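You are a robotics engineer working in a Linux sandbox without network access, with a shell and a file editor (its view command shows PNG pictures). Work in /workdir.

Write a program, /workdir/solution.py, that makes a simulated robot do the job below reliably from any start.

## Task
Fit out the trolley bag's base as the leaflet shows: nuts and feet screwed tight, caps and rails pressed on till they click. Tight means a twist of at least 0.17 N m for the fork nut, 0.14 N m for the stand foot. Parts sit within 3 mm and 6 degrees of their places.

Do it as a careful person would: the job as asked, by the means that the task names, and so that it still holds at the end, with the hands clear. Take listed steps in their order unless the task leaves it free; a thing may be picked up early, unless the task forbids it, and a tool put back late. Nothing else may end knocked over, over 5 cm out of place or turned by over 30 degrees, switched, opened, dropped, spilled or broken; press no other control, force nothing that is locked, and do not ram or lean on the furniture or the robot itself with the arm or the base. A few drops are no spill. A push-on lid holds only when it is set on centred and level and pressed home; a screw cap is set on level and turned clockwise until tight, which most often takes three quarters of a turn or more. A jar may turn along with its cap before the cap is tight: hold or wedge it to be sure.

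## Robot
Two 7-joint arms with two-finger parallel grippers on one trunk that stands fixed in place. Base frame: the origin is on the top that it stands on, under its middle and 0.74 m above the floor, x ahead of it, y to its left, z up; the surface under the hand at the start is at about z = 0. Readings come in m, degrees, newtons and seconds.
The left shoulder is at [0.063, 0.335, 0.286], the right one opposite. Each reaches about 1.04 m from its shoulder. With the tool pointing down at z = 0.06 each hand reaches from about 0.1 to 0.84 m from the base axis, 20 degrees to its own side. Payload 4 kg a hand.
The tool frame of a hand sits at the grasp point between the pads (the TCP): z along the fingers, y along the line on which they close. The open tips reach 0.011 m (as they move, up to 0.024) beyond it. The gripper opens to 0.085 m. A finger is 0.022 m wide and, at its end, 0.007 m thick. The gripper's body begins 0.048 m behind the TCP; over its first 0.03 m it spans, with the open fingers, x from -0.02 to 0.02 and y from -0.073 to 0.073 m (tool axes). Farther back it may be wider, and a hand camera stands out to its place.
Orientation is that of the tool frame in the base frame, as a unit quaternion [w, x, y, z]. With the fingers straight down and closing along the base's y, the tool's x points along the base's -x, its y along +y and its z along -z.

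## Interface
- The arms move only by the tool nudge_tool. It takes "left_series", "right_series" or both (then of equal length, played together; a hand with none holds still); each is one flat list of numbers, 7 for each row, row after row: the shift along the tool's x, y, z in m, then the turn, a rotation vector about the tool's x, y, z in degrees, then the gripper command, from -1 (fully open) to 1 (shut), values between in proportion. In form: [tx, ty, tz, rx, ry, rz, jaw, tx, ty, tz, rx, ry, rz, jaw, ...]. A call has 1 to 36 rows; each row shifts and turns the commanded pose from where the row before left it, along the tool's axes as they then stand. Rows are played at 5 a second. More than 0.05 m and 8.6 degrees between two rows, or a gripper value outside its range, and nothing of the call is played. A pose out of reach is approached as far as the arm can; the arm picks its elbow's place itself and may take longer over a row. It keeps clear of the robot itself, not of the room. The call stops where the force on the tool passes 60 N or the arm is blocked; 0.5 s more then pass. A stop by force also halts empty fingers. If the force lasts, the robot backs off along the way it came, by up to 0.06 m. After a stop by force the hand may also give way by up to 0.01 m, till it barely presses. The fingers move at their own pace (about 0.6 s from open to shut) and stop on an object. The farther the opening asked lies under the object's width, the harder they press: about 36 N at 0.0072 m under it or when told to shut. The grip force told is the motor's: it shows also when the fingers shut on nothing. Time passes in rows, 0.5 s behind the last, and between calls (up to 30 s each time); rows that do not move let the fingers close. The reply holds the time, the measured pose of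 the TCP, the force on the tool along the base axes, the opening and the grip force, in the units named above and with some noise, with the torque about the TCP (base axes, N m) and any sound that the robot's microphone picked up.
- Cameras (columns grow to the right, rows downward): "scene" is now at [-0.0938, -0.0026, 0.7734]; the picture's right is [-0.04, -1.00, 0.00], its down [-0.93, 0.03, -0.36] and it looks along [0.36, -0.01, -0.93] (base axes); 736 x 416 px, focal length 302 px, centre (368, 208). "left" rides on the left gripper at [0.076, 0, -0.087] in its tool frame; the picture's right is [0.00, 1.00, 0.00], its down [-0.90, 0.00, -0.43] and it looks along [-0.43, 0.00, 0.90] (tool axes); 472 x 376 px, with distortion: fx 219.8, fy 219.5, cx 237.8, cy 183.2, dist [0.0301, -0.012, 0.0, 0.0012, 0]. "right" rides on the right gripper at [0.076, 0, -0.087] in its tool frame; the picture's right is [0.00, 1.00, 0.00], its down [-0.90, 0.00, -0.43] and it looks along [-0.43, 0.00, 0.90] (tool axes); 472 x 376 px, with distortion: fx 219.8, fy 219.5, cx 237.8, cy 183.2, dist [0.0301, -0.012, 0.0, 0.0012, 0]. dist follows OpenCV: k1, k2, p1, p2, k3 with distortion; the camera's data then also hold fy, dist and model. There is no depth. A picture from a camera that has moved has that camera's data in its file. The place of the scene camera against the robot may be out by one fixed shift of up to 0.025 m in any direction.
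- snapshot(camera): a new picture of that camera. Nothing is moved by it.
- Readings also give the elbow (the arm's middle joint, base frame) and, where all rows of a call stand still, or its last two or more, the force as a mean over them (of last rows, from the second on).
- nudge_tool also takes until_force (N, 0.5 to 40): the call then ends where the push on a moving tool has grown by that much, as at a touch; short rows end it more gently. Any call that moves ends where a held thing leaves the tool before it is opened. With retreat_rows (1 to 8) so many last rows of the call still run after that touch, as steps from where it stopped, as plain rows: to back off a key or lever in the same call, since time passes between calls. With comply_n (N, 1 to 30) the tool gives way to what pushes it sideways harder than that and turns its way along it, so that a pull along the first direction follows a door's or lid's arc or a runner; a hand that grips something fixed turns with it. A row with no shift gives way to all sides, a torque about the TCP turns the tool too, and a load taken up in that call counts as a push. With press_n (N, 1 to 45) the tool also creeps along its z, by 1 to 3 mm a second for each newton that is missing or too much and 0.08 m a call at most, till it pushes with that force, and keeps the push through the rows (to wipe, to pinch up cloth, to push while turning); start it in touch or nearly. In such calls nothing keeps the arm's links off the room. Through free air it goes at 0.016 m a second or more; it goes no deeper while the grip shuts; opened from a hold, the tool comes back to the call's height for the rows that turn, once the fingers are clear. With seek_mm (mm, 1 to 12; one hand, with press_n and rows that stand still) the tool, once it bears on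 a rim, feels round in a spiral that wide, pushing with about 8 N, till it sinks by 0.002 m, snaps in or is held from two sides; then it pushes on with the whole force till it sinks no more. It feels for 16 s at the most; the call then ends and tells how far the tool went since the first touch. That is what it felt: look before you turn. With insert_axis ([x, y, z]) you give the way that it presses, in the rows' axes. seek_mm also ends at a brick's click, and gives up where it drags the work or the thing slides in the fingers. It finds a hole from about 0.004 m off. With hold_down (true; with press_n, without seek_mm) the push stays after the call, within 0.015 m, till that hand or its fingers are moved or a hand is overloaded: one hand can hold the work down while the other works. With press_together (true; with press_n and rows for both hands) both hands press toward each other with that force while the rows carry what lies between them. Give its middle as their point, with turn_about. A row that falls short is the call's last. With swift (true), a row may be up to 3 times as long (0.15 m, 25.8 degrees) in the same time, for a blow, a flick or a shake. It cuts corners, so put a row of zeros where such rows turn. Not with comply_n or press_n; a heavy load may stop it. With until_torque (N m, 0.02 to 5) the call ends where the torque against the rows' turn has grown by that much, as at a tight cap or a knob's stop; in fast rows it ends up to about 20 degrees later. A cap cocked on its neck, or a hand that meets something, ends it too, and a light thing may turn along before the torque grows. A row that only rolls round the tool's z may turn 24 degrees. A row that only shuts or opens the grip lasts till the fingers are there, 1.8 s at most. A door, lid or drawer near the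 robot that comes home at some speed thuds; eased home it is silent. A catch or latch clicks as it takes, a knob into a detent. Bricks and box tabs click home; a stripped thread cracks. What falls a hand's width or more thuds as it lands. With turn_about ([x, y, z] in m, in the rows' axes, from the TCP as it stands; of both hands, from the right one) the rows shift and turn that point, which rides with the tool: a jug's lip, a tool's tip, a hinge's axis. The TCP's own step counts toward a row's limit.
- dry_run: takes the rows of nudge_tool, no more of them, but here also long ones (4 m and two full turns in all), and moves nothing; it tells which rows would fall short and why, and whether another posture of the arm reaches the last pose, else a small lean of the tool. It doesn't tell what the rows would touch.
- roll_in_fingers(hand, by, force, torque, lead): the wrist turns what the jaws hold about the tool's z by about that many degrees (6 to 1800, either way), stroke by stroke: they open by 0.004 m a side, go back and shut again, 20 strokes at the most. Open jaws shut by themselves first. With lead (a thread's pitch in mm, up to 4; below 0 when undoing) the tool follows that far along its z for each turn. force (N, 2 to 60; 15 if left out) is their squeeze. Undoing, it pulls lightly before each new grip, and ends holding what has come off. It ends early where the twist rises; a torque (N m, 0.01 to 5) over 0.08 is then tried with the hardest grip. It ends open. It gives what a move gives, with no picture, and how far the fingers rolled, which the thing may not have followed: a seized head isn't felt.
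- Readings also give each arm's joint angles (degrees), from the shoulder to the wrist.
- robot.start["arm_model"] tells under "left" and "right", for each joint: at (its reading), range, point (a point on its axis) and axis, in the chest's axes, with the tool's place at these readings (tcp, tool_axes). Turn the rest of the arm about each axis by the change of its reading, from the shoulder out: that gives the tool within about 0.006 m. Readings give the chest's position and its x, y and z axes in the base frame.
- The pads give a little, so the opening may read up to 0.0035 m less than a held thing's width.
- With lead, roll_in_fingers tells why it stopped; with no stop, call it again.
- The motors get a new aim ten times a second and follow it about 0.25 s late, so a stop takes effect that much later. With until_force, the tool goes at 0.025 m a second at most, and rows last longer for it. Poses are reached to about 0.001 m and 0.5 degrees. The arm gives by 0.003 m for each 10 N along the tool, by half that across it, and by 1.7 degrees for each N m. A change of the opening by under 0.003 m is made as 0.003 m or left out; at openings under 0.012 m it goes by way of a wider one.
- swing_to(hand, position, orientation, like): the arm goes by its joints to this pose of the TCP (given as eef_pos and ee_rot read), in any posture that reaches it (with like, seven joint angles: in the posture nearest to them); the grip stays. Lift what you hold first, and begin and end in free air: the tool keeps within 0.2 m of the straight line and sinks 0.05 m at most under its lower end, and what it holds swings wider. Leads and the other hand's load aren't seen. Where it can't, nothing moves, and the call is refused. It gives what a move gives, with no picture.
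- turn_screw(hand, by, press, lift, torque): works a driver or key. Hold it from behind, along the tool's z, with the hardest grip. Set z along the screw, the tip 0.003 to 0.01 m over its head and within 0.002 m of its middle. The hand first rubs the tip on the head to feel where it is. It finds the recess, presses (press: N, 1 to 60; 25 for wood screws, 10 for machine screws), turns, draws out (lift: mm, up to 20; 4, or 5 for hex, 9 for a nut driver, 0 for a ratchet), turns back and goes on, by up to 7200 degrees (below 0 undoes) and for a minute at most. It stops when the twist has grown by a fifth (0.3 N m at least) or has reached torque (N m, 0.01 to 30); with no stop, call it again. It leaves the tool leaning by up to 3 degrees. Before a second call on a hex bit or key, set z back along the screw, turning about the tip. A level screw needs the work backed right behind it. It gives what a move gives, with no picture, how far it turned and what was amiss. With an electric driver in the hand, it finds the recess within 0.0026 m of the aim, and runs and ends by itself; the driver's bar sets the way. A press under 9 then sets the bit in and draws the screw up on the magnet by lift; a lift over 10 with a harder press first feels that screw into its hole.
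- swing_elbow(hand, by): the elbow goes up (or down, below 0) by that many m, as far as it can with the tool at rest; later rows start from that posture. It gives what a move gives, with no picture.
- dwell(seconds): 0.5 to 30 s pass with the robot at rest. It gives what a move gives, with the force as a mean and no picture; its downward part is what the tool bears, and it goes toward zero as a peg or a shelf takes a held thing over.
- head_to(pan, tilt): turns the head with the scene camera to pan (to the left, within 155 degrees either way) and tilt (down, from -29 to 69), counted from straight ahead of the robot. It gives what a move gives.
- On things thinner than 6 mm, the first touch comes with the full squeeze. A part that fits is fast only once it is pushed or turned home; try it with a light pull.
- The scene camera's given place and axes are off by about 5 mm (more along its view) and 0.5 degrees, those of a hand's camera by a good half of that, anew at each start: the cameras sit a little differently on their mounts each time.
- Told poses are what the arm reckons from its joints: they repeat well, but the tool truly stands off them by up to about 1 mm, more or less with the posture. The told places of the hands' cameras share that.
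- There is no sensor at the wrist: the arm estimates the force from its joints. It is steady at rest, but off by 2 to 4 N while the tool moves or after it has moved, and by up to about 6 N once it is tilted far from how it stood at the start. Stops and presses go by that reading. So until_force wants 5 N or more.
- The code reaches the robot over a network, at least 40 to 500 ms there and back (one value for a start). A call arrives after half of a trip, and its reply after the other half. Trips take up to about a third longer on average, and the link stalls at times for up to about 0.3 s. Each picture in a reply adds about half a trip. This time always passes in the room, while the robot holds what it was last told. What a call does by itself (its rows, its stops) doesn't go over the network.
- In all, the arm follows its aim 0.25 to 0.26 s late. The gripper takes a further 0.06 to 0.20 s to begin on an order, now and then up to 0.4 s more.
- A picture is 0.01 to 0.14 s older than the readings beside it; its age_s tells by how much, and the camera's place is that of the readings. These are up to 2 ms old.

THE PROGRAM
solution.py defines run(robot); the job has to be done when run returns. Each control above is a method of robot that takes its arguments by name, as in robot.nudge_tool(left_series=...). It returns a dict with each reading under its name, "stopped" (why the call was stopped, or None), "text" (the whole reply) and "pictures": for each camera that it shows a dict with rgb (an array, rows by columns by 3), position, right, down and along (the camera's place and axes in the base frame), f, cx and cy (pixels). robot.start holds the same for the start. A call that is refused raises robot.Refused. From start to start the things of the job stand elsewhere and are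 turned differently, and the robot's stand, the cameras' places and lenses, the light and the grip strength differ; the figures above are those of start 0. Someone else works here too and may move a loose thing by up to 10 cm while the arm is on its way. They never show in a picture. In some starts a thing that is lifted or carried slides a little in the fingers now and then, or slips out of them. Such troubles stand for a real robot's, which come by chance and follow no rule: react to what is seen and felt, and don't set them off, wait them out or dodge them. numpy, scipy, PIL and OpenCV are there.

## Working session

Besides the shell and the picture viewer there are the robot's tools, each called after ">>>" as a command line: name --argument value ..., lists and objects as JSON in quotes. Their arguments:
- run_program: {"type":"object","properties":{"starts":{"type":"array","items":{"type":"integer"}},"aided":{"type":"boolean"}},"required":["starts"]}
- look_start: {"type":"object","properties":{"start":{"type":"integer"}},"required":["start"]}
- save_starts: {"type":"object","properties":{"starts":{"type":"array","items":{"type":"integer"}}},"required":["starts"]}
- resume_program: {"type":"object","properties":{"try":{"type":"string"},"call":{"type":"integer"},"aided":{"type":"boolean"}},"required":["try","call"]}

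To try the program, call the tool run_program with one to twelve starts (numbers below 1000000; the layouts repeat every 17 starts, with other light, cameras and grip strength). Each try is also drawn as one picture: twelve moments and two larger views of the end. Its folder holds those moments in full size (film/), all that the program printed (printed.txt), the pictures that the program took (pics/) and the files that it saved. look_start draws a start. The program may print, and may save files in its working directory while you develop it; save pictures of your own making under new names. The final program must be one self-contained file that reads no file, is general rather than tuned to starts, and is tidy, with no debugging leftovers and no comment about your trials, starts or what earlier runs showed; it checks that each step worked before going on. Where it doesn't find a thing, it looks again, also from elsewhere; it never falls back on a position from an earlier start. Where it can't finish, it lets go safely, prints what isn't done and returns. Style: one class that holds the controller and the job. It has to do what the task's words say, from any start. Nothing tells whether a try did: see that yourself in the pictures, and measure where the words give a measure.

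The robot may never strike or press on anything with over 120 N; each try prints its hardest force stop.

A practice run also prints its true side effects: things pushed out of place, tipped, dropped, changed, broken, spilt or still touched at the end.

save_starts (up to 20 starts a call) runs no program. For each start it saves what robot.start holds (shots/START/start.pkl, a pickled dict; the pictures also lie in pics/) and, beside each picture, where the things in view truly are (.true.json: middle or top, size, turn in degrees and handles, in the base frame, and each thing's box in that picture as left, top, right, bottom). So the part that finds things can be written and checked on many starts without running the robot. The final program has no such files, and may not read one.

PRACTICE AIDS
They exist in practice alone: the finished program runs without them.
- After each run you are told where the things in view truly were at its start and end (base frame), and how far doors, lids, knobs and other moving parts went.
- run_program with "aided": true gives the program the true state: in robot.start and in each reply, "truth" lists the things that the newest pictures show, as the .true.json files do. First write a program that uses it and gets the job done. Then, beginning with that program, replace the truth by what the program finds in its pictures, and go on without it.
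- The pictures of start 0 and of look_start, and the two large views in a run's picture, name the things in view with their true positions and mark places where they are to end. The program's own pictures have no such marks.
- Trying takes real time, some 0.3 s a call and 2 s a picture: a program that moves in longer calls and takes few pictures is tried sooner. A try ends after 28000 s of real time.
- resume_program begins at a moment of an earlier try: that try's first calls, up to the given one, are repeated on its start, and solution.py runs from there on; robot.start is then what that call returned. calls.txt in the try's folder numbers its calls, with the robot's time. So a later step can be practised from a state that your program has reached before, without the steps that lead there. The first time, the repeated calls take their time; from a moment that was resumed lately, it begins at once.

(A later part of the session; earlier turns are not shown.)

```bash
cd /workdir && cat src/e_kit.py src/f_find.py
```

```text
# ---------------------------------------------------------------- the kit, in mm

def make_kind(name, colours, pieces, rings, rests, pinches, twins=(), round_=False, count=2, crease=50):
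    """A kind of part. Rests are the directions in it that may point down; the first is that of its place.

    A pinch is a closing direction, the point between the pads, the width there, and how far the tips may pass that
    point, best first. Twins are turns that leave the part as it was; a round part also keeps under any spin.
    """
    shape = make_shape(pieces, rings, crease=crease)
    grasps = []
    for rank, (closing, point, width, depths) in enumerate(pinches):
        for (lesser, depth), lean in itertools.product(enumerate(depths), np.arange(0, 360, 7.5)):
            along = turn(closing, lean)[:3, :3] @ (-Z if closing[2] == 0 else -X)
            for side in (1,) if round_ and closing[2] == 0 else (1, -1):
                axes = np.c_[np.cross(side * closing, along), side * closing, along]
                pose = pose_of(np.array(point) * MM + along * (depth * MM - tip_reach(width * MM)), axes)
                grasps.append(Bag(pose=pose, width=width * MM, cost=rank + 0.6 * lesser))
    spins = [turn(Z, angle) for angle in (range(0, 360, 15) if round_ else (0,))]
    return Bag(name=name, shape=shape, skin=skin(pieces, 4), rests=unit(rests), grasps=grasps, round=round_, count=count,
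               colours=colours, twins=[twin @ spin for twin in (np.eye(4), *twins) for spin in spins])


def on_both_sides(*pieces, axis=1):
    return [piece * np.where(np.arange(3) == axis, side, 1) for piece in pieces for side in (1, -1)]


FORK = make_kind(
    "wheel fork", "grey",
    [box(-47, 47, -19, 19, 0, 5), *on_both_sides(box(6, 40, 11.6, 19, 5, 47)),
     box(6, 9, -11.6, 11.6, 5, 9.3), box(37, 40, -11.6, 11.6, 5, 9.3)],
    [ring((-33, 0, 5), Z, 3.6), ring((23, 0, 5), Z, 4.6), ring((-33, 0, 0), -Z, 3.6), ring((23, 0, 0), -Z, 4.6),
     *(ring((23, side * y, 35), side * facing * Y, 4.5) for y, facing in ((19, 1), (11.6, -1)) for side in (1, -1))],
    [-Z, Y, -Y, Z, (0.99, 0, 0.15), (-0.62, 0, 0.78)],
    [(Y, (23, 0, 30), 38, (10, 2)), (X, (23, 15.3, 32), 34, (8, 2)), (X, (23, -15.3, 32), 34, (8, 2))])
NUT = make_kind(
    "fork nut", "shiny", [lathe([(12.5, -4), (12.5, 8)]), lathe([(7.5, -8), (7.5, -4)])],
    [ring((0, 0, side * 8), side * Z, 2.8) for side in (1, -1)],
    [-Z, X, Z, (0.75, 0, -0.66)], [(Y, (0, 0, 2), 25, (6, 3))], round_=True)
WHEEL = make_kind(
    "wheel", "dark", [lathe([(23, -10.5), (27, -7.2), (28, 0), (27, 7.2), (23, 10.5)], sides=40)],
    [ring((0, 0, side * 10.5), side * Z, radius) for side in (1, -1) for radius in (4.2, 19.2)],
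    [X, -Z], [(Z, (0, 0, 0), 21, (-15,)), (Y, (0, 0, 0), 56, (4,))], twins=[turn(X, 180)], round_=True)
PIN = make_kind(
    "axle pin", "shiny", [lathe([(7, -14), (7.9, -13), (7.9, 0)]), lathe([(3.7, 0), (3.7, 47.4), (2.2, 49)], sides=20)], [],
    [X, (0.996, 0, 0.09), -Z], [(Y, (0, 0, -13.5), 16, (5, 3))], round_=True)
AXLE_CAP = make_kind(
    "axle cap", "yellow", [lathe([(9, 0), (8.9, 15.9)])], [ring((0, 0, 0), -Z, 4.1), band(11, 9)],
    [X, -Z, Z], [(Y, (0, 0, 14), 18, (2.7,)), (Y, (0, 0, 8), 18, (4,))], round_=True)
FOOT = make_kind(
    "stand foot", "grey", [lathe([(17, 0), (14, 62)])], [ring((0, 0, 0), -Z, 3), band(56, 14.3)],
    [-Z, (1, 0, 0.048), Z], [(Y, (0, 0, 40), 31, (12, 5)), (Y, (0, 0, 24), 32, (6,))], round_=True)
RAIL = make_kind(
    "skid rail", "dark", [np.vstack([box(-46, 46, -9, 9, 0, 9), box(-35.6, 35.6, -9, 9, 17, 17)])],
    [ring((side * 35, 0, 0), -Z, 3.2) for side in (1, -1)],
    [-Z, Y, Z], [(Y, (0, 0, 8.5), 18, (5, 2)), (Y, (15, 0, 8.5), 18, (4,)), (Z, (0, 0, 8.5), 17, (0,))],
    twins=[turn(Z, 180)], crease=30)
HANDLE = make_kind(
    "grab handle", "dark",
    [box(-60, 60, -11, 11, 0, 5), rounded_box(33, 9.7, 2, [(1, 23.5), (0, 24.5), (0, 32), (1.6, 33.7)]),
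     *on_both_sides(box(25, 33, -8.8, 8.8, 5, 23.5), axis=0)],
    [ring((side * 48, 0, z), facing * Z, 3.6) for side in (1, -1) for z, facing in ((5, 1), (0, -1))],
    [-Z, (0, 1, 0.04), Z], [(Y, (0, 0, 28), 19.6, (10, 5)), (X, (0, 0, 24), 66, (6, 2))], twins=[turn(Z, 180)], count=1)
HANDLE_CAP = make_kind(
    "handle cap", "shiny", [lathe([(8.4, 0), (8.3, 13.9)])], [ring((0, 0, 0), -Z, 3), band(9.7, 8.4)],
    [-Z, X, Z], [(Y, (0, 0, 7), 17, (4.5, 2.5, 0))], round_=True)
KINDS = (FORK, NUT, WHEEL, PIN, AXLE_CAP, FOOT, RAIL, HANDLE, HANDLE_CAP)

# The pan's frame lies in the middle of its top, with x towards the leaflet; the bench is given in that frame.
PAN_TOP, BOARD_TOP = 37 * MM, 8.8 * MM
PAN = make_shape([rounded_box(95, 140, 16, [(0, -28), (0, -3), (0.9, -0.9), (3, 0)])], spacing=5)
STUDS = make_shape([lathe([(3, 0), (3, height - 0.8), (2.2, height)], x, side * y, 16) for side in (1, -1)
                    for x, y, height in ((-66, 108, 11), (-66, 48, 14), (-2, 42, 7.3), (68, 42, 7.3), (6, 108, 21))])
FITTED_PAN = make_shape(PAN.pieces + STUDS.pieces, spacing=3)
BOARD = make_shape([box(-116, 212, -380, 380, -37, -28.2)], spacing=10)
HOLDERS = make_shape(on_both_sides(box(-106, -55, 100, 151, -28, -8), box(55, 106, 100, 151, -28, -8),
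                                   box(-34, -12, 303, 317, -28, -18), box(24, 37, 269, 301, -28, -13),
                                   box(58, 66, 104, 112, 0, 5)), spacing=10)
LETTERING = make_shape([box(-46, -33, -24, 24, 0, 0.1), box(-112, -99, 273, 368, -28.2, -28.1)], spacing=100)
BACKDROP = make_shape([np.vstack([box(238, 500, -270, 270, -37, -37), box(385, 500, -270, 270, 245, 245)]),
                       box(410, 500, -1200, 1200, -37, 1000), box(208, 500, -1200, -408, -37, 75),
                       box(-130, 130, -1200, -640, -37, 30), box(100, 500, 700, 1200, -37, 150)], spacing=100)
CRADLES = [(kind, shift(x * MM, side * y * MM, z * MM) @ turn(X, side * 90)) for side in (1, -1)
           for kind, x, y, z in ((WHEEL, 165, 165, 0), (PIN, 30.5, 305.3, -11), (AXLE_CAP, -23, 318, -11.4))]
WORK_AREA = box(-340, 400, -620, 620, 0, 0)
# ---------------------------------------------------------------- telling parts from the bench

SURFACES = np.array([(81, 109, 95), (180, 151, 112), (203, 66, 83)], np.float32)  # mat, wood, pan
COARSE = 4


def ramp(value, low, high):
    return np.clip((value - low) / (high - low), 0, 1)


def widened(mask, pixels):
    return cv2.dilate(mask.astype(np.uint8), cv2.getStructuringElement(cv2.MORPH_ELLIPSE, (2 * pixels + 1,) * 2)) > 0


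def redness(view):
    red, green, blue = view.image.transpose(2, 0, 1)
    return ((red > 1.8 * green) & (blue > 0.85 * green)).astype(np.float32)


def draw(canvas, shape, pixels):
    """Fills the shape's pieces, given the pixels of all its corners."""
    for piece in np.split((pixels * 16).round().astype(np.int32), np.cumsum([len(piece) for piece in shape.pieces[:-1]], dtype=int)):
        cv2.fillConvexPoly(canvas, cv2.convexHull(piece), 1, cv2.LINE_8, 4)
    return canvas


def silhouette(view, shape, pose):
    canvas, corners = np.zeros(view.image.shape[:2], np.uint8), carry(pose, shape.corners)
    if ((corners - view.pose[:3, 3]) @ view.pose[:3, 2]).max() > 0.02:
        draw(canvas, shape, project(view, corners))
    return canvas > 0


def read_colours(view, pan, solids, capsules):
    """Marks where the view is blocked, and how much each pixel differs from the bare bench."""
    height, width = view.image.shape[:2]
    grid = np.mgrid[:height // COARSE, :width // COARSE][::-1].reshape(2, -1).T * COARSE + (COARSE - 1) / 2
    eye, rays = view.pose[:3, 3], unit(rays_through(view, grid))

    def hit(shape, pose=pan):
        return first_hit(shape, carry(inverse(pose), eye), rays @ pose[:3, :3])

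    def picture(mask):
        return cv2.resize(mask.reshape(height // COARSE, -1).astype(np.float32), (width, height)) > 0.3

    ground = carry(inverse(pan), on_level(view, grid, 0))[:, :2]
    blocked = ((ground < WORK_AREA.min(0)[:2]) | (ground > WORK_AREA.max(0)[:2])).any(1)
    for solid in ((BACKDROP, pan), *solids):
        blocked |= np.isfinite(hit(*solid))
    for start, end, radius in capsules:
        balls = np.linspace(start, end, 2 + int(np.linalg.norm(end - start) / 0.025)) - eye
        blocked |= ((balls ** 2).sum(1) - np.maximum(rays @ balls.T, 0) ** 2 < (radius - 0.007) ** 2).any(1)
    view.blind = widened(picture(blocked), 3).astype(np.uint8)
    on_pan, on_holders = hit(PAN), hit(HOLDERS)
    view.busy = (widened(picture((on_holders < on_pan) | np.isfinite(hit(LETTERING))), 2)
                 | widened(silhouette(view, STUDS, pan), 3))
    surface = np.where(on_pan < on_holders, 2, np.isfinite(np.minimum(hit(BOARD), on_pan)).astype(int))
    smooth = cv2.GaussianBlur(view.image, (0, 0), 0.7)
    shown = ~blocked if (~blocked).sum() > 50 else np.ones(len(grid), bool)
    smooth /= np.median(sample(smooth, grid[shown]) / SURFACES[surface[shown]], axis=0).clip(0.2).astype(np.float32)
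    near = [widened(picture(surface == k), 5) for k in range(3)]
    difference = np.full((height, width), 9, np.float32)
    palette = [(SURFACES[0], near[0], 0.4), (SURFACES[1], near[1], 0.5)]
    palette += [(SURFACES[2] + sheen, near[2], 0.25) for sheen in (-20, 0, 25)]
    palette += [(SURFACES[2] + share * (SURFACES[k] - SURFACES[2]), near[2] & near[k], 0.4)
                for k in (0, 1) for share in (0.25, 0.5, 0.75)]
    for colour, where, shade in palette:
        light = np.clip(smooth[where] @ colour / (colour @ colour), shade, 1.4)[:, None]
        off = np.linalg.norm(smooth[where] / light - colour, axis=1) / np.linalg.norm(colour)
        difference[where] = np.minimum(difference[where], off)
    view.matter, view.tone = ramp(difference, 0.05, 0.13).astype(np.float32), smooth
    view.likeness = {kind.colours: likeness(view, kind.colours) for kind in KINDS}


def likeness(view, colours):
    """For each pixel, from -1 to 1, whether it may show a part of these colours."""
    red, green, blue = view.tone.transpose(2, 0, 1)
    yellow = ramp(1 - blue / (green + 8), 0.4, 0.55) * ramp(green / (red + 8), 0.5, 0.65)
    bright = (red + green + blue) / 3
    fitting = {"yellow": yellow, "shiny": (1 - yellow) * ramp(bright, 25, 75), "grey": (1 - yellow) * ramp(bright, 5, 45) * ramp(bright, 220, 160),
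               "dark": (1 - yellow) * ramp(bright, 150, 80)}[colours]
    bare = 0.35 if colours == "shiny" else 1
    return (view.matter * (1.5 * fitting - 0.5) - bare * (1 - view.matter)).astype(np.float32)


def weigh(view, others):
    """Prepares the view's evidence for parts beyond those that are known."""
    taken = np.zeros(view.blind.shape, bool)
    for shape, pose in others:
        taken |= silhouette(view, shape, pose)
    view.trust = (np.where(view.busy, 0.3, 1) * (view.blind == 0) * ~widened(taken, 2)).astype(np.float32)
    view.evidence = {colours: like * view.trust for colours, like in view.likeness.items()}


def ground_under(pan, points):
    x, y = carry(inverse(pan), points)[:, :2].T
    inside = [(x > shape.low[0]) & (x < shape.high[0]) & (y > shape.low[1]) & (y < shape.high[1]) for shape in (PAN, BOARD)]
    return np.select(inside, (PAN_TOP, BOARD_TOP), 0)


def settled(kind, rest, pose, pan):
    """The pose let down on the bench on that rest, tipping over the board's edge where its middle lies beyond it."""
    middle = carry(pose, kind.skin.mean(0))
    pose = pose_of(middle) @ aligning(pose[:3, :3] @ rest, -Z) @ pose_of(-middle) @ pose
    x, y = carry(inverse(pan), middle)[:2]
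    edges = [(x - BOARD.high[0], Y), (BOARD.low[0] - x, -Y), (y - BOARD.high[1], -X), (BOARD.low[1] - y, X)]
    hinge, best = pan[:3, :3] @ max(edges, key=lambda edge: edge[0])[1], None
    for angle in range(0, 56, 2):
        tipped = pose_of(middle) @ turn(hinge, angle) @ pose_of(-middle) @ pose
        points = carry(tipped, kind.skin)
        lift = (ground_under(pan, points) - points[:, 2]).max()
        if best and lift > best[0] + 0.2 * MM:
            break
        if not best or lift < best[0] - 0.02 * MM:
            best = lift, moved(tipped, Z * lift)
    return best[1]


def stances(kind, rest):
    """The part on this rest at all headings, its middle over the origin."""
    base = aligning(rest, -Z)
    base[:3, 3] = -carry(base, kind.shape.middle)
    base[2, 3] -= carry(base, kind.shape.corners)[:, 2].min()
    poses = [turn(Z, yaw) @ base for yaw in range(0, 360, 15)]
    half = any(apart(poses[0] @ twin, poses[12])[1] < 5 for twin in kind.twins)
    return poses[:1] if kind.round and abs(rest[2]) == 1 else poses[:12] if half else poses


def screen(views, place, kinds, reach):
    """Slides each stance's shadow over the views' evidence near the place; yields the best scores and poses."""
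    cell = 2 * MM
    half, moves = 60, round(reach / cell)
    steps = np.arange(-half - moves, half + moves + 1) * cell
    plane = place + np.stack(np.meshgrid(steps, steps, 0), -1).reshape(-1, 3)
    flattened = []
    for view in views:
        pixels = project(view, plane).reshape(len(steps), -1, 2)
        inside = in_frame(view, pixels, 0)
        flattened.append({colours: sample(evidence, pixels) * inside for colours, evidence in view.evidence.items()})
    for kind in kinds:
        for rest in kind.rests:
            tried = []
            for stance in stances(kind, rest):
                corners, total = carry(stance, kind.shape.corners), 0
                for view, flat in zip(views, flattened):
                    eye = view.pose[:3, 3] - place
                    shadow = (eye + (corners - eye) * (eye[2] / np.maximum(eye[2] - corners[:, 2:], 0.01)))[:, :2]
                    shadow = np.clip(shadow / cell + half, 0, 2 * half)
                    (left, top), (right, bottom) = shadow.min(0).astype(int), shadow.max(0).astype(int) + 1
                    template = draw(np.zeros((bottom - top, right - left), np.float32), kind.shape, shadow - (left, top))
                    total += cv2.matchTemplate(flat[kind.colours][top:bottom + 2 * moves, left:right + 2 * moves],
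                                               template, cv2.TM_CCORR)
                _, score, _, (x, y) = cv2.minMaxLoc(total)
                tried.append((score, moved(stance, place + np.array([x - moves, y - moves, 0]) * cell)))
            while tried:
                score, pose = max(tried, key=lambda entry: entry[0])
                yield score, kind, rest, pose
                tried = [entry for entry in tried if apart(entry[1], pose)[1] > (40 if kind.shape.radius < 0.02 else 130)]


def pixel_size(view, point):
    return np.linalg.norm(point - view.pose[:3, 3]) / view.focal[0]


def scored(fit, kind, views):
    """Adds how well the fitted part explains the views."""
    fit.kind, fit.area, fit.cover = kind, 1e-9, 0
    for view in views:
        inside = silhouette(view, kind.shape, fit.pose)
        fit.area += view.trust[inside].sum()
        fit.cover += view.evidence[kind.colours][inside].sum()
    fit.score = fit.cover + 12 * (fit.agreed - 0.4 * fit.length)
    return fit


def examine(kind, pose, views, pan, others, rest=None, spreads=(10, 10, 1, 0.7, 0.7, 15), slack=0.008, rounds=2):
    """Fits a part near the pose; given a rest, it lies on the bench with that side down."""
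    middle = carry(pose, kind.shape.middle)
    reach = np.clip(slack / min(pixel_size(view, middle) for view in views), 3, 14)
    for _ in range(rounds):
        if rest is not None:
            pose = settled(kind, rest, pose, pan)
        fit = refine(kind.shape, pose, views, (reach, max(2, reach / 2)), (pose, stiffness(spreads)), others)
        pose, reach = fit.pose, max(2, reach / 3)
    fit.rest = rest
    return scored(fit, kind, views)


def identify(views, place, pan, others, kinds=KINDS, reach=0.036):
    """The fits of the parts that may lie near the place, best first."""
    def best_first(fits):
        return sorted(fits, key=lambda fit: -fit.score)

    place = np.r_[place[:2], ground_under(pan, [place])]
    ranked = sorted(screen(views, place, kinds, reach), key=lambda entry: -entry[0])
    rough = best_first(examine(kind, pose, views, pan, others, rest, slack=kind.shape.radius / 6 + 0.002, rounds=1)
                       for score, kind, rest, pose in ranked[:30] if score > 0.55 * ranked[0][0] > 0)
    fits = [examine(fit.kind, fit.pose, views, pan, others, fit.rest, slack=0.003) for fit in rough[:7]]
    for kind, pose in CRADLES:
        if kind in kinds and np.linalg.norm(carry(pan @ pose, kind.shape.middle)[:2] - place[:2]) < reach + 0.01:
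            fits.append(examine(kind, pan @ pose, views, pan, others, spreads=(1, 3, 0.5, 1, 1, 2)))
            fits[-1].score *= 1.5
    for fit in best_first(fits)[:2]:
        if fit.share < 0.7:
            fits.append(examine(fit.kind, fit.pose, views, pan, others, spreads=(5, 5, 4, 15, 15, 15), rounds=3))
            fits[-1].score -= 0.06 * abs(fits[-1].score) + 40
    return best_first(fits)
```

```bash
cd /workdir && cat src/g_job.py dev/e10.py
```

```text
# ---------------------------------------------------------------- the controller and the job

OPEN = 0.085
TRAVEL_HEIGHT = 0.125
CAMERA = pose_of((0.0763, 0, -0.0866), np.array([[0, 1, 0], [-0.9028, 0, -0.4301], [-0.4301, 0, 0.9028]]).T)
MAST = [(np.array(a), np.array(b), radius) for a, b, radius in (
    ((0, 0, 0), (0, 0, 0.05), 0.055), ((0.045, 0, 0.125), (-0.08, 0, 0.1), 0.047), ((0, 0, 0.13), (-0.17, 0, 0.7), 0.04))]


class Stuck(Exception):
    """A move that can't be made."""


class Fitter:
    def __init__(self, robot):
        self.robot = robot
        self.state = dict(robot.start)
        self.arms = {hand: make_arm(robot.start["arm_model"][hand], robot.start["chest position"]) for hand in HANDS}
        self.jaws = dict.fromkeys(HANDS, OPEN)
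        self.mounts = {camera: np.eye(4) for camera in (*HANDS, "scene")}
        self.pan = None
        self.parts = []
        self.held = None
        self.parked = set()

    # ------------------------------------------------------------ talking to the robot

    def call(self, control, **arguments):
        try:
            reply = getattr(self.robot, control)(**arguments)
        except self.robot.Refused as refusal:
            raise Stuck(str(refusal)) from None
        self.state.update(reply)
        return reply

    def tool(self, hand):
        return pose_of(self.state[hand + "_eef_pos"], Rotation.from_quat(np.roll(self.state[hand + "_ee_rot"], -1)).as_matrix())

    def joints(self, hand):
        return np.array(self.state[hand + "_joint angles"])

    def width(self, hand):
        return self.state[hand + "_gripper_width"]

    def play(self, hand, rows, **options):
        """Plays rows of a shift, a turn and an opening."""
        self.parked.discard(hand)
        for first in range(0, len(rows), 36):
            batch = np.array(rows[first:first + 36], float)
            self.jaws[hand] = batch[-1, 6]
            batch[:, 6] = np.clip(1 - 2 * batch[:, 6] / OPEN, -1, 1)
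            reply = self.call("nudge_tool", **{hand + "_series": batch.ravel().tolist()}, **options)
            if reply["stopped"]:
                break
        return reply

    def slide(self, hand, goal, step=0.035, opening=None, **options):
        """Moves in a straight line; returns why it stopped short, if it did."""
        change = inverse(self.tool(hand)) @ goal
        spin = rotation_vector(change)
        count = max(1, math.ceil(max(np.linalg.norm(change[:3, 3]) / step, np.degrees(np.linalg.norm(spin)) / 8)))
        opening = self.jaws[hand] if opening is None else opening
        return self.play(hand, [[*rotation(-spin * k / count) @ change[:3, 3] / count, *np.degrees(spin) / count, opening]
                                for k in range(count)], **options)["stopped"]

    def grip(self, hand, opening):
        return self.play(hand, [[0] * 6 + [opening]])

    # ------------------------------------------------------------ what is in the way

    def obstacles(self, but=()):
        bench = [(shape, self.pan) for shape in (PAN, STUDS, BOARD, HOLDERS)]
        return bench + [(part.kind.shape, part.pose) for part in self.parts
                        if not any(part is other for other in (self.held, *but))]

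    def links(self, hand, joints):
        """The arm as capsules from its foot to its finger tips."""
        tool, (shoulder, elbow, wrist) = forward(self.arms[hand], joints)
        return [(shoulder * (1, 1, 0), shoulder, 0.055), (shoulder, elbow, 0.055), (elbow, wrist, 0.05),
                (wrist, carry(tool, -0.15 * Z), 0.045), (carry(tool, (0.015, 0, -0.13)), carry(tool, -0.04 * Z), 0.085)]

    def room(self, points, obstacles, within):
        """The least gap between the points and the table or the obstacles, if under `within`."""
        gap = min(within, points[:, 2].min())
        points = points[points[:, 2] < TRAVEL_HEIGHT + within]
        if len(points):
            low, high = points.min(0), points.max(0)
            for shape, pose in obstacles:
                middle = carry(pose, shape.middle)
                if np.linalg.norm(middle - middle.clip(low, high)) < shape.radius + within:
                    gap = min(gap, gap_to(shape, pose, points, within))
        return gap

    def arm_is_clear(self, hand, joints, other_links, body):
        """Whether the arm and these points of its hand keep off the robot itself and the furniture."""
        own = self.links(hand, joints)
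        if gap_to(BACKDROP, self.pan, body, 0.015) < 0.015:
            return False
        if any(along_segment(a, b, body).min() < radius + 0.008 for a, b, radius in MAST + other_links + own[:2]):
            return False
        for index, (start, end, thickness) in enumerate(own[1:4]):
            spine = np.linspace(start, end, 8)
            if spine[:, 2].min() < TRAVEL_HEIGHT + thickness or gap_to(BACKDROP, self.pan, spine, 0.07) < 0.07:
                return False
            others = MAST + other_links + own[:1] * (index == 2)
            if any(along_segment(a, b, spine).min() < radius + thickness + 0.01 for a, b, radius in others):
                return False
        return True

    def park_pose(self, hand):
        side = 1 if hand == "left" else -1
        return shift(0.27, side * 0.58, 0.33) @ pointing_down(side * -60)

    def parked_links(self, hand):
        """The other arm as it stands when this hand works."""
        other = HANDS[hand == "left"]
        if not hasattr(self.arms[other], "rest"):
            self.arms[other].rest = self.links(other, self.ranked_postures(other, self.park_pose(other))[0][1])
        return self.arms[other].rest

    def ranked_postures(self, hand, tool, start=None):
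        """(cost, joints) of the postures that reach the pose, easiest first; the way from `start` counts too."""
        arm, swivels = self.arms[hand], np.arange(-60.0, 61, 15)
        joints = postures(arm, tool, swivels)[0]
        spare = np.minimum(joints - arm.limits[:, 0], arm.limits[:, 1] - joints)
        cost = (np.resize(np.abs(swivels), len(joints)) / 15 + np.abs(joints[:, [2, 4]]).sum(1) / 60
                + (np.maximum(0, (20, 20, 20, 8, 20, 15, 20) - spare) / 4).sum(1))
        if start is not None:
            cost += np.abs(joints - start).max(1, initial=0) / 40
        return [(cost[k], joints[k]) for k in np.argsort(cost) if spare[k].min() > 1.5]

    def posture(self, hand, tool, opening, start=None):
        """The easiest posture for the pose that keeps clear, as (cost, joints), or None."""
        body = carry(tool, hand_model(round(opening / MM)).body)
        for cost, joints in self.ranked_postures(hand, tool, start)[:3]:
            if self.arm_is_clear(hand, joints, self.parked_links(hand), body):
                return cost, joints
        return None

    def outline(self, hand):
        """Points on the hand and what it holds, in the tool frame."""
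        model = hand_model(round(self.width(hand) / MM))
        load = [carry(self.held.in_hand, self.held.kind.skin)] if self.held and self.held.hand == hand else []
        return np.vstack([model.body, model.fingers[::4], *load])

    # ------------------------------------------------------------ getting about

    def raised(self, tool, points, height=TRAVEL_HEIGHT):
        return moved(tool, Z * max(0, height - carry(tool, points)[:, 2].min()))

    def swing_is_clear(self, hand, end):
        start, points, other = self.joints(hand), self.outline(hand), HANDS[hand == "left"]
        other_links, obstacles = self.links(other, self.joints(other)), self.obstacles()
        for joints in np.linspace(start, end, 2 + int(np.abs(end - start).max() / 5))[1:]:
            cloud = carry(forward(self.arms[hand], joints)[0], points)
            if self.room(cloud, obstacles, 0.015) < 0.015 or not self.arm_is_clear(hand, joints, other_links, cloud):
                return False
        return True

    def swing(self, hand, goal):
        """Swings to the pose if the way is clear."""
        for _, joints in self.ranked_postures(hand, goal, self.joints(hand))[:5]:
            if self.swing_is_clear(hand, joints):
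                self.parked.discard(hand)
                try:
                    self.call("swing_to", hand=hand, position=goal[:3, 3].tolist(), like=joints.tolist(),
                              orientation=np.roll(Rotation.from_matrix(goal[:3, :3]).as_quat(), 1).tolist())
                except Stuck:
                    continue
                return apart(self.tool(hand), goal)[0] < 0.01
        return False

    def travel(self, hand, goal, make_way=True):
        """Lifts the hand clear, takes it over and lets it down to the pose."""
        if make_way:
            self.park(HANDS[hand == "left"])
        points = self.outline(hand)
        for height in TRAVEL_HEIGHT + np.array([0, 0.07, 0.14]):
            lifted = self.raised(self.tool(hand), points, height)
            if apart(lifted, self.tool(hand))[0] > 0.004 and self.ranked_postures(hand, lifted):
                self.slide(hand, lifted)
            if self.swing(hand, self.raised(goal, points, height)):
                break
        else:
            side = 1 if hand == "left" else -1
            stops = [shift(0.42, side * 0.3, 0.34) @ pointing_down(yaw) for yaw in (180, 90, -90)]
            if not any(self.swing(hand, stop) and self.swing(hand, self.raised(goal, points)) for stop in stops):
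                raise Stuck(f"the {hand} hand finds no clear way")
        if apart(self.tool(hand), goal)[0] > 0.004:
            self.slide(hand, goal)

    def park(self, hand):
        if hand not in self.parked:
            self.travel(hand, self.park_pose(hand), make_way=False)
            self.parked.add(hand)

import pickle,time
np.set_printoptions(precision=3,suppress=True,linewidth=170)
def aimed(target,dist,yaw,pitch,v=110):
    T=pointing_down(yaw,pitch); d=(T@CAMERA)[:3,:3]@unit([0,(v-183)/220,1])
    return moved(T,np.array(target)-d*dist-T[:3,:3]@CAMERA[:3,3])
class Data(Fitter):
    truth={}
    def call(s,control,**a):
        t=s.state['time_s']; q=[s.joints(h) for h in HANDS]; r=super().call(control,**a)
        if control=='swing_to': print('  swing',round(r['time_s']-t,1),(s.joints(a['hand'])-q[HANDS.index(a['hand'])]).round(),'off',np.abs(s.joints(a['hand'])-a['like']).max().round())
        if r.get('stopped'): print('STOP',r['stopped'])
        return r
    def snap(s,c,name):
        r=s.call('snapshot',camera=c); p=r['pictures'][c]
        p['readings']={k:v for k,v in s.state.items() if k not in('pictures','text')}
        for t in r.get('truth',[]): s.truth[(t['name'],round(t['centre'][0]*50),round(t['centre'][1]*50))]=t
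        pickle.dump(p,open(f'snap_{name}.pkl','wb')); print('snap',name,s.state['time_s'])
    def best(s,hands,cands):
        best=None
        for h in hands:
            for c,T in cands:
                if best and c>best[0]: continue
                if s.room(carry(T,s.outline(h)),s.obstacles(),0.02)<0.02: continue
                p=s.posture(h,T,OPEN,s.joints(h))
                if p and s.posture(h,s.raised(T,s.outline(h)),OPEN) and (best is None or p[0]+c<best[0]): best=(p[0]+c,h,T)
        return best
def run(robot):
    d=Data(robot); p=robot.start['pictures']['scene']
    R=np.array([p['right'],p['down'],p['along']]).T
    v=Bag(pose=pose_of(p['position'],R),focal=np.array([p['f']]*2),centre=np.array([p['cx'],p['cy']]),dist=np.zeros(5))
    a=p['rgb'].astype(float); red=((a[...,0]>1.8*a[...,1])&(a[...,2]>0.85*a[...,1])).astype(np.uint8)
    n,lab,st,cen=cv2.connectedComponentsWithStats(red); W=on_level(v,cen,PAN_TOP)
    k=max(range(1,n),key=lambda k:st[k,4]*(abs(W[k,1])<0.35 and 0.1<W[k,0]<0.4))
    c=on_level(v,np.argwhere(lab==k)[:,::-1],PAN_TOP); c=(c.min(0)+c.max(0))/2
    d.pan=pose_of(c); print('pan',c)
    for h in HANDS: d.park(h)
    d.snap('scene','scene')
    for h,side in (('left',1),('right',-1)):
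        az=heading(c-d.arms[h].shoulder)
        for k,(y,pi,dist) in enumerate([(side*-60,0,0.24),(side*-150,15,0.22),(side*-240,-10,0.24)]):
            b=d.best([h],[(abs(dy)/15+abs(dp)/10,aimed(c,dist,az+y+dy,pi+dp)) for dy in (0,-15,15,-30,30) for dp in (0,-10,10)])
            if b: d.travel(h,b[2]); d.snap(h,f'{h}_cal{k}')
        for k,t in enumerate([(c[0]+0.1,c[1]+side*0.32,0.01),(0.1,c[1]+side*0.15,0.01),(0.1,side*0.42,0.01)]):
            b=d.best([h],[(abs(pi-10)/15,aimed(t,0.33,y,pi)) for y in range(0,360,30) for pi in (-20,-5,10,25,40)])
            if b: d.travel(h,b[2]); d.snap(h,f'{h}_sur{k}')
    todo=[t for t in d.truth.values() if t['name'] in('fork nut','grab handle','handle cap','skid rail','stand foot','wheel fork')]
    for nm in ('axle cap','axle pin','trolley wheel'): todo+=[t for t in d.truth.values() if t['name']==nm][:1]
    todo.sort(key=lambda t:t['centre'][1]); pickle.dump(list(d.truth.values()),open('truth.pkl','wb'))
    d.parts=[Bag(kind=FOOT,pose=shift(*t['centre'][:2],t['foot_top_z'][1]-0.062)) for t in d.truth.values()]
    for k,t in enumerate(todo):
        P=np.array(t['centre']); top=t['foot_top_z'][1]
        b=d.best(HANDS,[(abs(pi)/8,shift(P[0],P[1],top)@pointing_down(y,pi)@shift(0,0,-0.07)) for y in range(7,360,30) for pi in (0,-15,15,-30,30,-45)])
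        if not b: print('no look',t); continue
        h,T=b[1:]
        A=[T@shift(0,s*0.07,-0.055) for s in (1,-1)]; A=[a for a in A if d.posture(h,a,OPEN)] or [T@shift(0,0,-0.055)]
        try:
            d.travel(h,A[0]); d.snap(h,f'part{k}_a'); d.slide(h,T); d.snap(h,f'part{k}_b'); print('part',k,t['name'],t['centre'],t['tilt'],h)
        except Stuck as e: print('stuck',e)
    for h in HANDS: d.park(h)
    print('cpu',time.process_time())
```

```bash
cd /workdir && cat dev/mock.py dev/t1.py dev/v1.py dev/v2.py dev/vis.py; ls dev runs
```

```text
"""A kinematic stand-in for the robot, for finding plain bugs offline."""
import pickle,json,numpy as np
class Mock:
    class Refused(Exception): pass
    def __init__(s,S,start):
        s.S=S; s.start=pickle.load(open(f'/workdir/shots/{start}/start.pkl','rb')); s.st={k:v for k,v in s.start.items() if k not in('pictures',)}
        s.arm={h:S.make_arm(s.start['arm_model'][h],s.start['chest position']) for h in S.HANDS}
        s.truth=list({(t['name'],tuple(t['centre'])):t for c in('scene','left','right') for t in json.load(open(f'/workdir/shots/{start}/pics/000_{c}.true.json'))['things']}.values())
        s.calls=0
    def pose(s,h): return s.S.pose_of(s.st[h+'_eef_pos'],s.S.Rotation.from_quat(np.roll(s.st[h+'_ee_rot'],-1)).as_matrix())
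    def put(s,h,T,near):
        Q=s.S.postures(s.arm[h],T,np.arange(-100,101,2.5))[0]; L=s.arm[h].limits
        Q=Q[((Q>L[:,0])&(Q<L[:,1])).all(1)] if len(Q) else Q
        if not len(Q): print('MOCK: unreachable',h,T[:3,3]); return False
        q=Q[((Q-near)**2).sum(1).argmin()]
        s.st[h+'_eef_pos']=T[:3,3].tolist(); s.st[h+'_ee_rot']=np.roll(s.S.Rotation.from_matrix(T[:3,:3]).as_quat(),1).tolist(); s.st[h+'_joint angles']=q.tolist(); return True
    def reply(s,dt,**k):
        s.calls+=1; s.st['time_s']+=dt+0.3; return {**s.st,'stopped':None,'text':'','pictures':{},**k}
    def swing_to(s,hand,position,orientation,like):
        d=np.abs(np.array(like)-s.st[hand+'_joint angles']).max()
        s.put(hand,s.S.pose_of(position,s.S.Rotation.from_quat(np.roll(orientation,-1)).as_matrix()),np.array(like)); return s.reply(1+d/25)
    def nudge_tool(s,left_series=None,right_series=None,**k):
        h='left' if left_series else 'right'; rows=np.array(left_series or right_series).reshape(-1,7); assert len(rows)<=36
        for r in rows:
            assert np.linalg.norm(r[:3])<=0.05 and np.linalg.norm(r[3:6])<=(8.6 if np.abs(r[[3,4]]).max()>1e-9 else 24) and abs(r[6])<=1,r
            q=np.array(s.st[h+'_joint angles'])
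            if s.put(h,s.pose(h)@s.S.pose_of(r[:3],s.S.rotation(np.radians(r[3:6]))),q) and np.abs(q-s.st[h+'_joint angles']).max()>60: print('MOCK: jump',h,q.round(),np.round(s.st[h+'_joint angles']))
            s.st[h+'_gripper_width']=(1-r[6])/2*0.085
        return s.reply(0.2*len(rows)+0.5)
    def snapshot(s,camera): return s.reply(0.1,pictures={camera:dict(s.start['pictures'][camera])},truth=s.truth)
import sys; sys.path[:0]=['/workdir','/workdir/dev']
import solution as S, mock, traceback
for st in map(int,sys.argv[1:]):
    print('=====',st); S.Data.truth={}
    try: S.run(mock.Mock(S,st))
    except Exception: traceback.print_exc()
exec(open('/workdir/dev/vis.py').read())
import time
STARTS=[2,3,4,5,6,8,10,11,12,13,15,16]
@functools.lru_cache(None)
def offs(s,h):
    st=pickle.load(open(f'/workdir/shots/{s}/start.pkl','rb')); f=Fitter(Bag(start=st))
    return carry(f.tool(h),CAMERA[:3,3])-st['pictures'][h]['position']
def load(s,n):
    p=pickle.load(open(f'/workdir/runs/014_start{s}/snap_{n}.pkl','rb'))
    if n!='scene': p['position']=p['position']+offs(s,hand_of(p))
    return p
def has(s,n): return os.path.exists(f'/workdir/runs/014_start{s}/snap_{n}.pkl')

def fingers(v):
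    v.blind=np.zeros(v.image.shape[:2],np.uint8); v.blind[210:,:175]=255; v.blind[210:,310:]=255; v.blind[310:]=255
cal=pickle.load(open('/workdir/v/cal.pkl','rb'))
def hand_of(p): return min(HANDS,key=lambda h:np.linalg.norm(np.array(p['readings'][h+'_eef_pos'])-p['position']))
def fitter(p):
    f=Fitter(Bag(start=p['readings'])); return f
def getview(s,n):
    p=load(s,n); f=fitter(p)
    if n=='scene':
        pan=cal[s,'right'][0]; v=make_view(p,np.eye(4)); v.matter=redness(v)
        r=refine(PAN,pan,[v],(16,8,4,2),(pan,stiffness([.01]*6)),camera=stiffness([15,15,15,.5,.5,.5]))
        v.matter=None
        r=refine(make_shape(PAN.pieces+BOARD.pieces,spacing=5),pan,[v],(4,2,2),(pan,stiffness([.01]*6)),camera=stiffness([15,15,15,.5,.5,.5]))
        v.fit=r
    else:
        h=hand_of(p); pan,m=cal[s,h]; v=make_view(p,m)
    read_colours(v,pan,[(hand_model(round(f.width(h)/MM)).shape,f.tool(h)) for h in HANDS],MAST+[c for h in HANDS for c in f.links(h,f.joints(h))[:(4 if n!='scene' and h==hand_of(p) else 5)]])
    v.rgb=p['rgb']; v.pan=pan
    return v
def mview(v):
    a=(255*(v.rgb/255)**.7); a[v.blind>0]=a[v.blind>0]*.5+(0,0,90); m=(v.matter*(v.blind==0))[...,None]*.6
    return (a*(1-m)+m*(255,0,255)).astype(np.uint8)
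NAME={k.name:k for k in KINDS}; NAME['trolley wheel']=WHEEL
def parts_of(s):
    out=[]
    for l in open(f'/workdir/runs/014_start{s}/printed.txt'):
        if l.startswith('part '):
            a,r=l[5:].split('['); k,name=a.strip().split(' ',1); c,r=r.split(']'); out.append((int(k),name,np.array(eval(c)),int(r.split()[0]),r.split()[1]))
    return out
def crop(v,c,r=0.045,size=170,f=None):
    q=project(v,c)[0]; h=r*v.focal[0]/np.linalg.norm(v.pose[:3,3]-c)
    M=np.array([[size/2/h,0,size/2-q[0]*size/2/h],[0,size/2/h,size/2-q[1]*size/2/h]])
    return cv2.warpAffine((255*(v.rgb/255)**.7).astype(np.uint8) if f is None else f,M,(size,size),flags=cv2.INTER_CUBIC),M
exec(open('/workdir/dev/v1.py').read())
BENCH=make_shape(PAN.pieces+STUDS.pieces,spacing=3)
out={}; ZS=float(sys.argv[1])
for s in STARTS:
    c=np.array(open(f'/workdir/runs/014_start{s}/printed.txt').readline().split('[')[1].split(']')[0].split(),float); c[2]=PAN_TOP
    for h in HANDS:
        V=[make_view(load(s,f'{h}_{n}{k}'),np.eye(4)) for n in('cal','sur') for k in range(3) if has(s,f'{h}_{n}{k}')]
        for v in V: fingers(v); v.matter=redness(v); v.rgb=v.image.astype(np.uint8)
        t=time.time(); p0=pose_of(c); bel=(p0,stiffness([30,30,ZS,.05,.05,5])); cam=stiffness([2.5,2.5,5,.3,.3,.3])
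        f=refine(PAN,p0,V[:3],(30,20,12,6),bel,camera=cam)
        for v in V: v.pose=v.told@f.mount
        f1=refine(PAN,f.pose,V,(8,4,3,2),bel,camera=cam)
        for v in V: v.matter=1-v.matter
        f=refine(BENCH,f1.pose,V,(3,2,2),bel,camera=cam)
        w=twist_between(np.eye(4),f.mount); w1=twist_between(np.eye(4),f1.mount)
        print(s,h[0],len(V),(f.pose[:3,3]*1000).round(1),np.degrees(rotation_vector(f.pose)).round(2),(w[:3]*1000).round(1),np.degrees(w[3:]).round(2),round(f1.share,2),round(f.share,2))
        out[s,h]=(f.pose,f.mount)
pickle.dump(out,open('/workdir/v/cal.pkl','wb'))
import sys,pickle,glob,json,os
src=''.join(open(f).read() for f in sorted(glob.glob('/workdir/src/[a-y]_*.py')))
exec(compile(src,'core','exec'))
from PIL import Image
from scipy.optimize import least_squares
np.set_printoptions(precision=3,suppress=True,linewidth=170)
def mkview(p,delta=None):
    R=np.array([p['right'],p['down'],p['along']],float).T
    u,_,vt=np.linalg.svd(R)
    told=pose_of(p['position'],u@vt)
    v=Bag(told=told,pose=told if delta is None else told@twisted(np.eye(4),delta),focal=np.array([p['f'],p.get('fy',p['f'])]),centre=np.array([p['cx'],p['cy']]),dist=np.array(p.get('dist',[0]*5),float),rgb=p['rgb'],image=p['rgb'].astype(np.float32),matter=None,blind=None)
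    return v
def snap(r,n,delta=None,fingers=True):
    v=mkview(pickle.load(open(f'/workdir/runs/{r}/snap_{n}.pkl','rb')),delta)
    if fingers:
        v.blind=np.zeros(v.rgb.shape[:2],np.uint8); v.blind[210:,:175]=255; v.blind[210:,310:]=255; v.blind[310:]=255
    return v
def overlay(v,items,scale=4,pad=12,size=None,gamma=0.7,others=()):
    E=[seen_edges(s,p,v,others) for s,p in items]
    allp=np.vstack([project(v,carry(p,s.corners)) for s,p in items])
    lo=np.maximum(allp.min(0)-pad,0).astype(int); hi=np.minimum(allp.max(0)+pad,v.rgb.shape[1::-1]).astype(int)
    if size: scale=size/max(hi-lo)
    crop=(255*(v.rgb[lo[1]:hi[1],lo[0]:hi[0]]/255.)**gamma).astype(np.uint8)
    im=cv2.resize(crop,None,fx=scale,fy=scale,interpolation=cv2.INTER_CUBIC)
    for e in E:
        for q,o in zip(e.pixels,e.outline):
            a=(q-lo+0.5)*scale-0.5
            cv2.circle(im,tuple(np.round(a).astype(int)),1,(0,255,0) if o else (0,255,255),-1)
    return im
def tile(ims,cols,out='/workdir/v/a.png'):
    w=max(i.shape[1] for i in ims);h=max(i.shape[0] for i in ims)
    M=np.zeros((h*((len(ims)+cols-1)//cols),w*cols,3),np.uint8)
    for k,i in enumerate(ims): M[(k//cols)*h:(k//cols)*h+i.shape[0],(k%cols)*w:(k%cols)*w+i.shape[1]]=i
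    Image.fromarray(M).save(out)
def bundle(build,x0,views,scales,reaches=(6,4,3,2,2),prior=None,verbose=True):
    """build(x)->(shape,pose(s),delta). Generic least squares with rebuilt shapes: matches by nearest model edge."""
    from scipy.spatial import cKDTree
    x=np.array(x0,float); scales=np.array(scales,float)
    def setv(delta):
        if delta is not None:
            for v in views: v.pose=v.told@twisted(np.eye(4),delta)
    for reach in reaches:
        sh,po,de=build(x); setv(de); obs=[]
        pos=po if isinstance(po,list) else [po]*len(views)
        for v,p in zip(views,pos):
            e=seen_edges(sh,p,v); off,w=seek_edges(v,e,reach); obs.append((e,off,w*e.weights))
        J=[]
        for k in range(len(x)):
            xx=x.copy(); xx[k]+=scales[k]*0.02
            s2,p2,d2=build(xx); setv(d2); col=[]
            p2s=p2 if isinstance(p2,list) else [p2]*len(views)
            tree=cKDTree(s2.points) if s2 is not sh else None
            for v,p,(e,off,w) in zip(views,p2s,obs):
                P=e.points
                if tree is not None:
                    i=tree.query(P)[1]; Q=s2.points[i]; t=s2.tangents[i]
                    d=Q-P; d-=t*(d*t).sum(1)[:,None]; d[np.linalg.norm(d,axis=1)>scales[k]*0.02*0.004]=0; P=P+d
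                col.append(((project(v,carry(p,P))-e.pixels)*e.normals).sum(1)/0.02)
            J.append(np.concatenate(col))
        J=np.array(J).T; r=np.concatenate([o[1] for o in obs]); w=np.concatenate([o[2] for o in obs])
        dx=np.zeros(len(x))
        for it in range(8):
            res=r-J@dx; ww=w/(1+(res/(0.2*reach))**2)**2
            A=J.T@(J*ww[:,None])/0.3**2+np.eye(len(x))*0.3; dx=np.linalg.solve(A,J.T@(ww*r)/0.3**2-0.3*(x-x0)/scales)
        x+=dx*scales
        res=r-J@dx
    if verbose: print('rms',np.sqrt((ww*res**2).sum()/ww.sum()).round(3),'inl',((np.abs(res)<0.7)*w).sum()/w.sum(),'n',len(r))
    setv(build(x)[2])
    return x,np.sqrt(np.diag(np.linalg.inv(A)))*scales
D0L=np.r_[np.array([-2.348,2.17,6.916])*MM,np.radians([-0.275,0.384,-0.317])]
import functools
def measure(make,dims,pose0,views,dof='xyr',reaches=(6,4,3,2,2,1.5),freecam=False,show=None,size=520,cols=3):
    names=list(dims); mk=functools.lru_cache(4)(lambda d:make(**dict(zip(names,d))))
    def build(x):
        return mk(tuple(x[12:])),twisted(pose0,np.r_[x[:3]*MM,np.radians(x[3:6])]),(np.r_[x[6:9]*MM,np.radians(x[9:12])] if freecam else None)
    sc=[3,3,3 if 'z' in dof else .7]+([2,2] if 't' in dof else [.02,.02])+[2]+[4,4,4,.4,.4,.4]+[1.5]*len(names)
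    x,sd=bundle(build,np.r_[np.zeros(12),list(dims.values())],views,sc,reaches=reaches)
    print(x[:12]); print({n:round(float(a),2) for n,a in zip(names,x[12:])})
    sh,po,_=build(x)
    tile([overlay(v,[(sh,po)],size=size) for v in (show or views)],cols)
    return x,sh,po
@functools.lru_cache(1)
def panshapes():
    body=make_shape([rounded_box(95,140,16,[(0,-28),(0,-3),(0.9,-0.9),(3,0)])],spacing=4); body.sharp[:]=False
    keep=body.points[:,2]>-0.006
    for k in 'points tangents face1 face2 sharp lengths'.split(): setattr(body,k,getattr(body,k)[keep])
    P=[lathe([(3,0),(3,h-0.8),(2.2,h)],x,y*s,16) for s in (1,-1) for x,y,h in [(-66,108,11),(-66,48,14),(-2,42,7.3),(68,42,7.3),(6,108,21)]]
    return body,make_shape(P)
def calib(views,c=(0.29,-0.08)):
    body,studs=panshapes()
    for v in views:
        a=v.image; v.matter=cv2.GaussianBlur(((a[...,0]>1.6*a[...,1])&(a[...,2]>0.9*a[...,1])).astype(np.float32),(0,0),0.7)
    b=lambda sh:lambda x:(sh,shift(c[0]+x[6]*MM,c[1]+x[7]*MM,0.037+x[9]*MM)@turn(Z,x[8]),np.r_[x[:3]*MM,np.radians(x[3:6])])
    x,sd=bundle(b(body),np.zeros(10),views,[3,3,3,.5,.5,.5,1,1,.3,2],reaches=(20,12,6,3,2)); print(x)
    for v in views: v.matter=1-v.matter
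    x,sd=bundle(b(studs),x,views,[3,3,3,.5,.5,.5,1,1,.3,2],reaches=(3,2,2)); print(x,sd)
    return np.r_[x[:3]*MM,np.radians(x[3:6])]
dev:
armconst.py
base.py
cam.py
e1.py
e10.py
e2.py
e3.py
e4.py
e5.py
e6.py
e7.py
e8.py
e9.py
k1.py
lab.py
m1.py
m10.py
m2.py
m3.py
m4.py
m5.py
m6.py
m7.py
m8.py
m9.py
mock.py
t1.py
v1.py
v10.py
v2.py
v3.py
v4.py
v5.py
v6.py
v7.py
v8.py
v9.py
vis.py

runs:
002_start1
003_start0
004_start0
005_start0
006_start0
007_start0
008_start0
008_start17
009_start0
010_start0
011_start0
012_start0
013_start0
014_start10
014_start11
014_start12
014_start13
014_start15
014_start16
014_start2
014_start3
014_start4
014_start5
014_start6
014_start8
```

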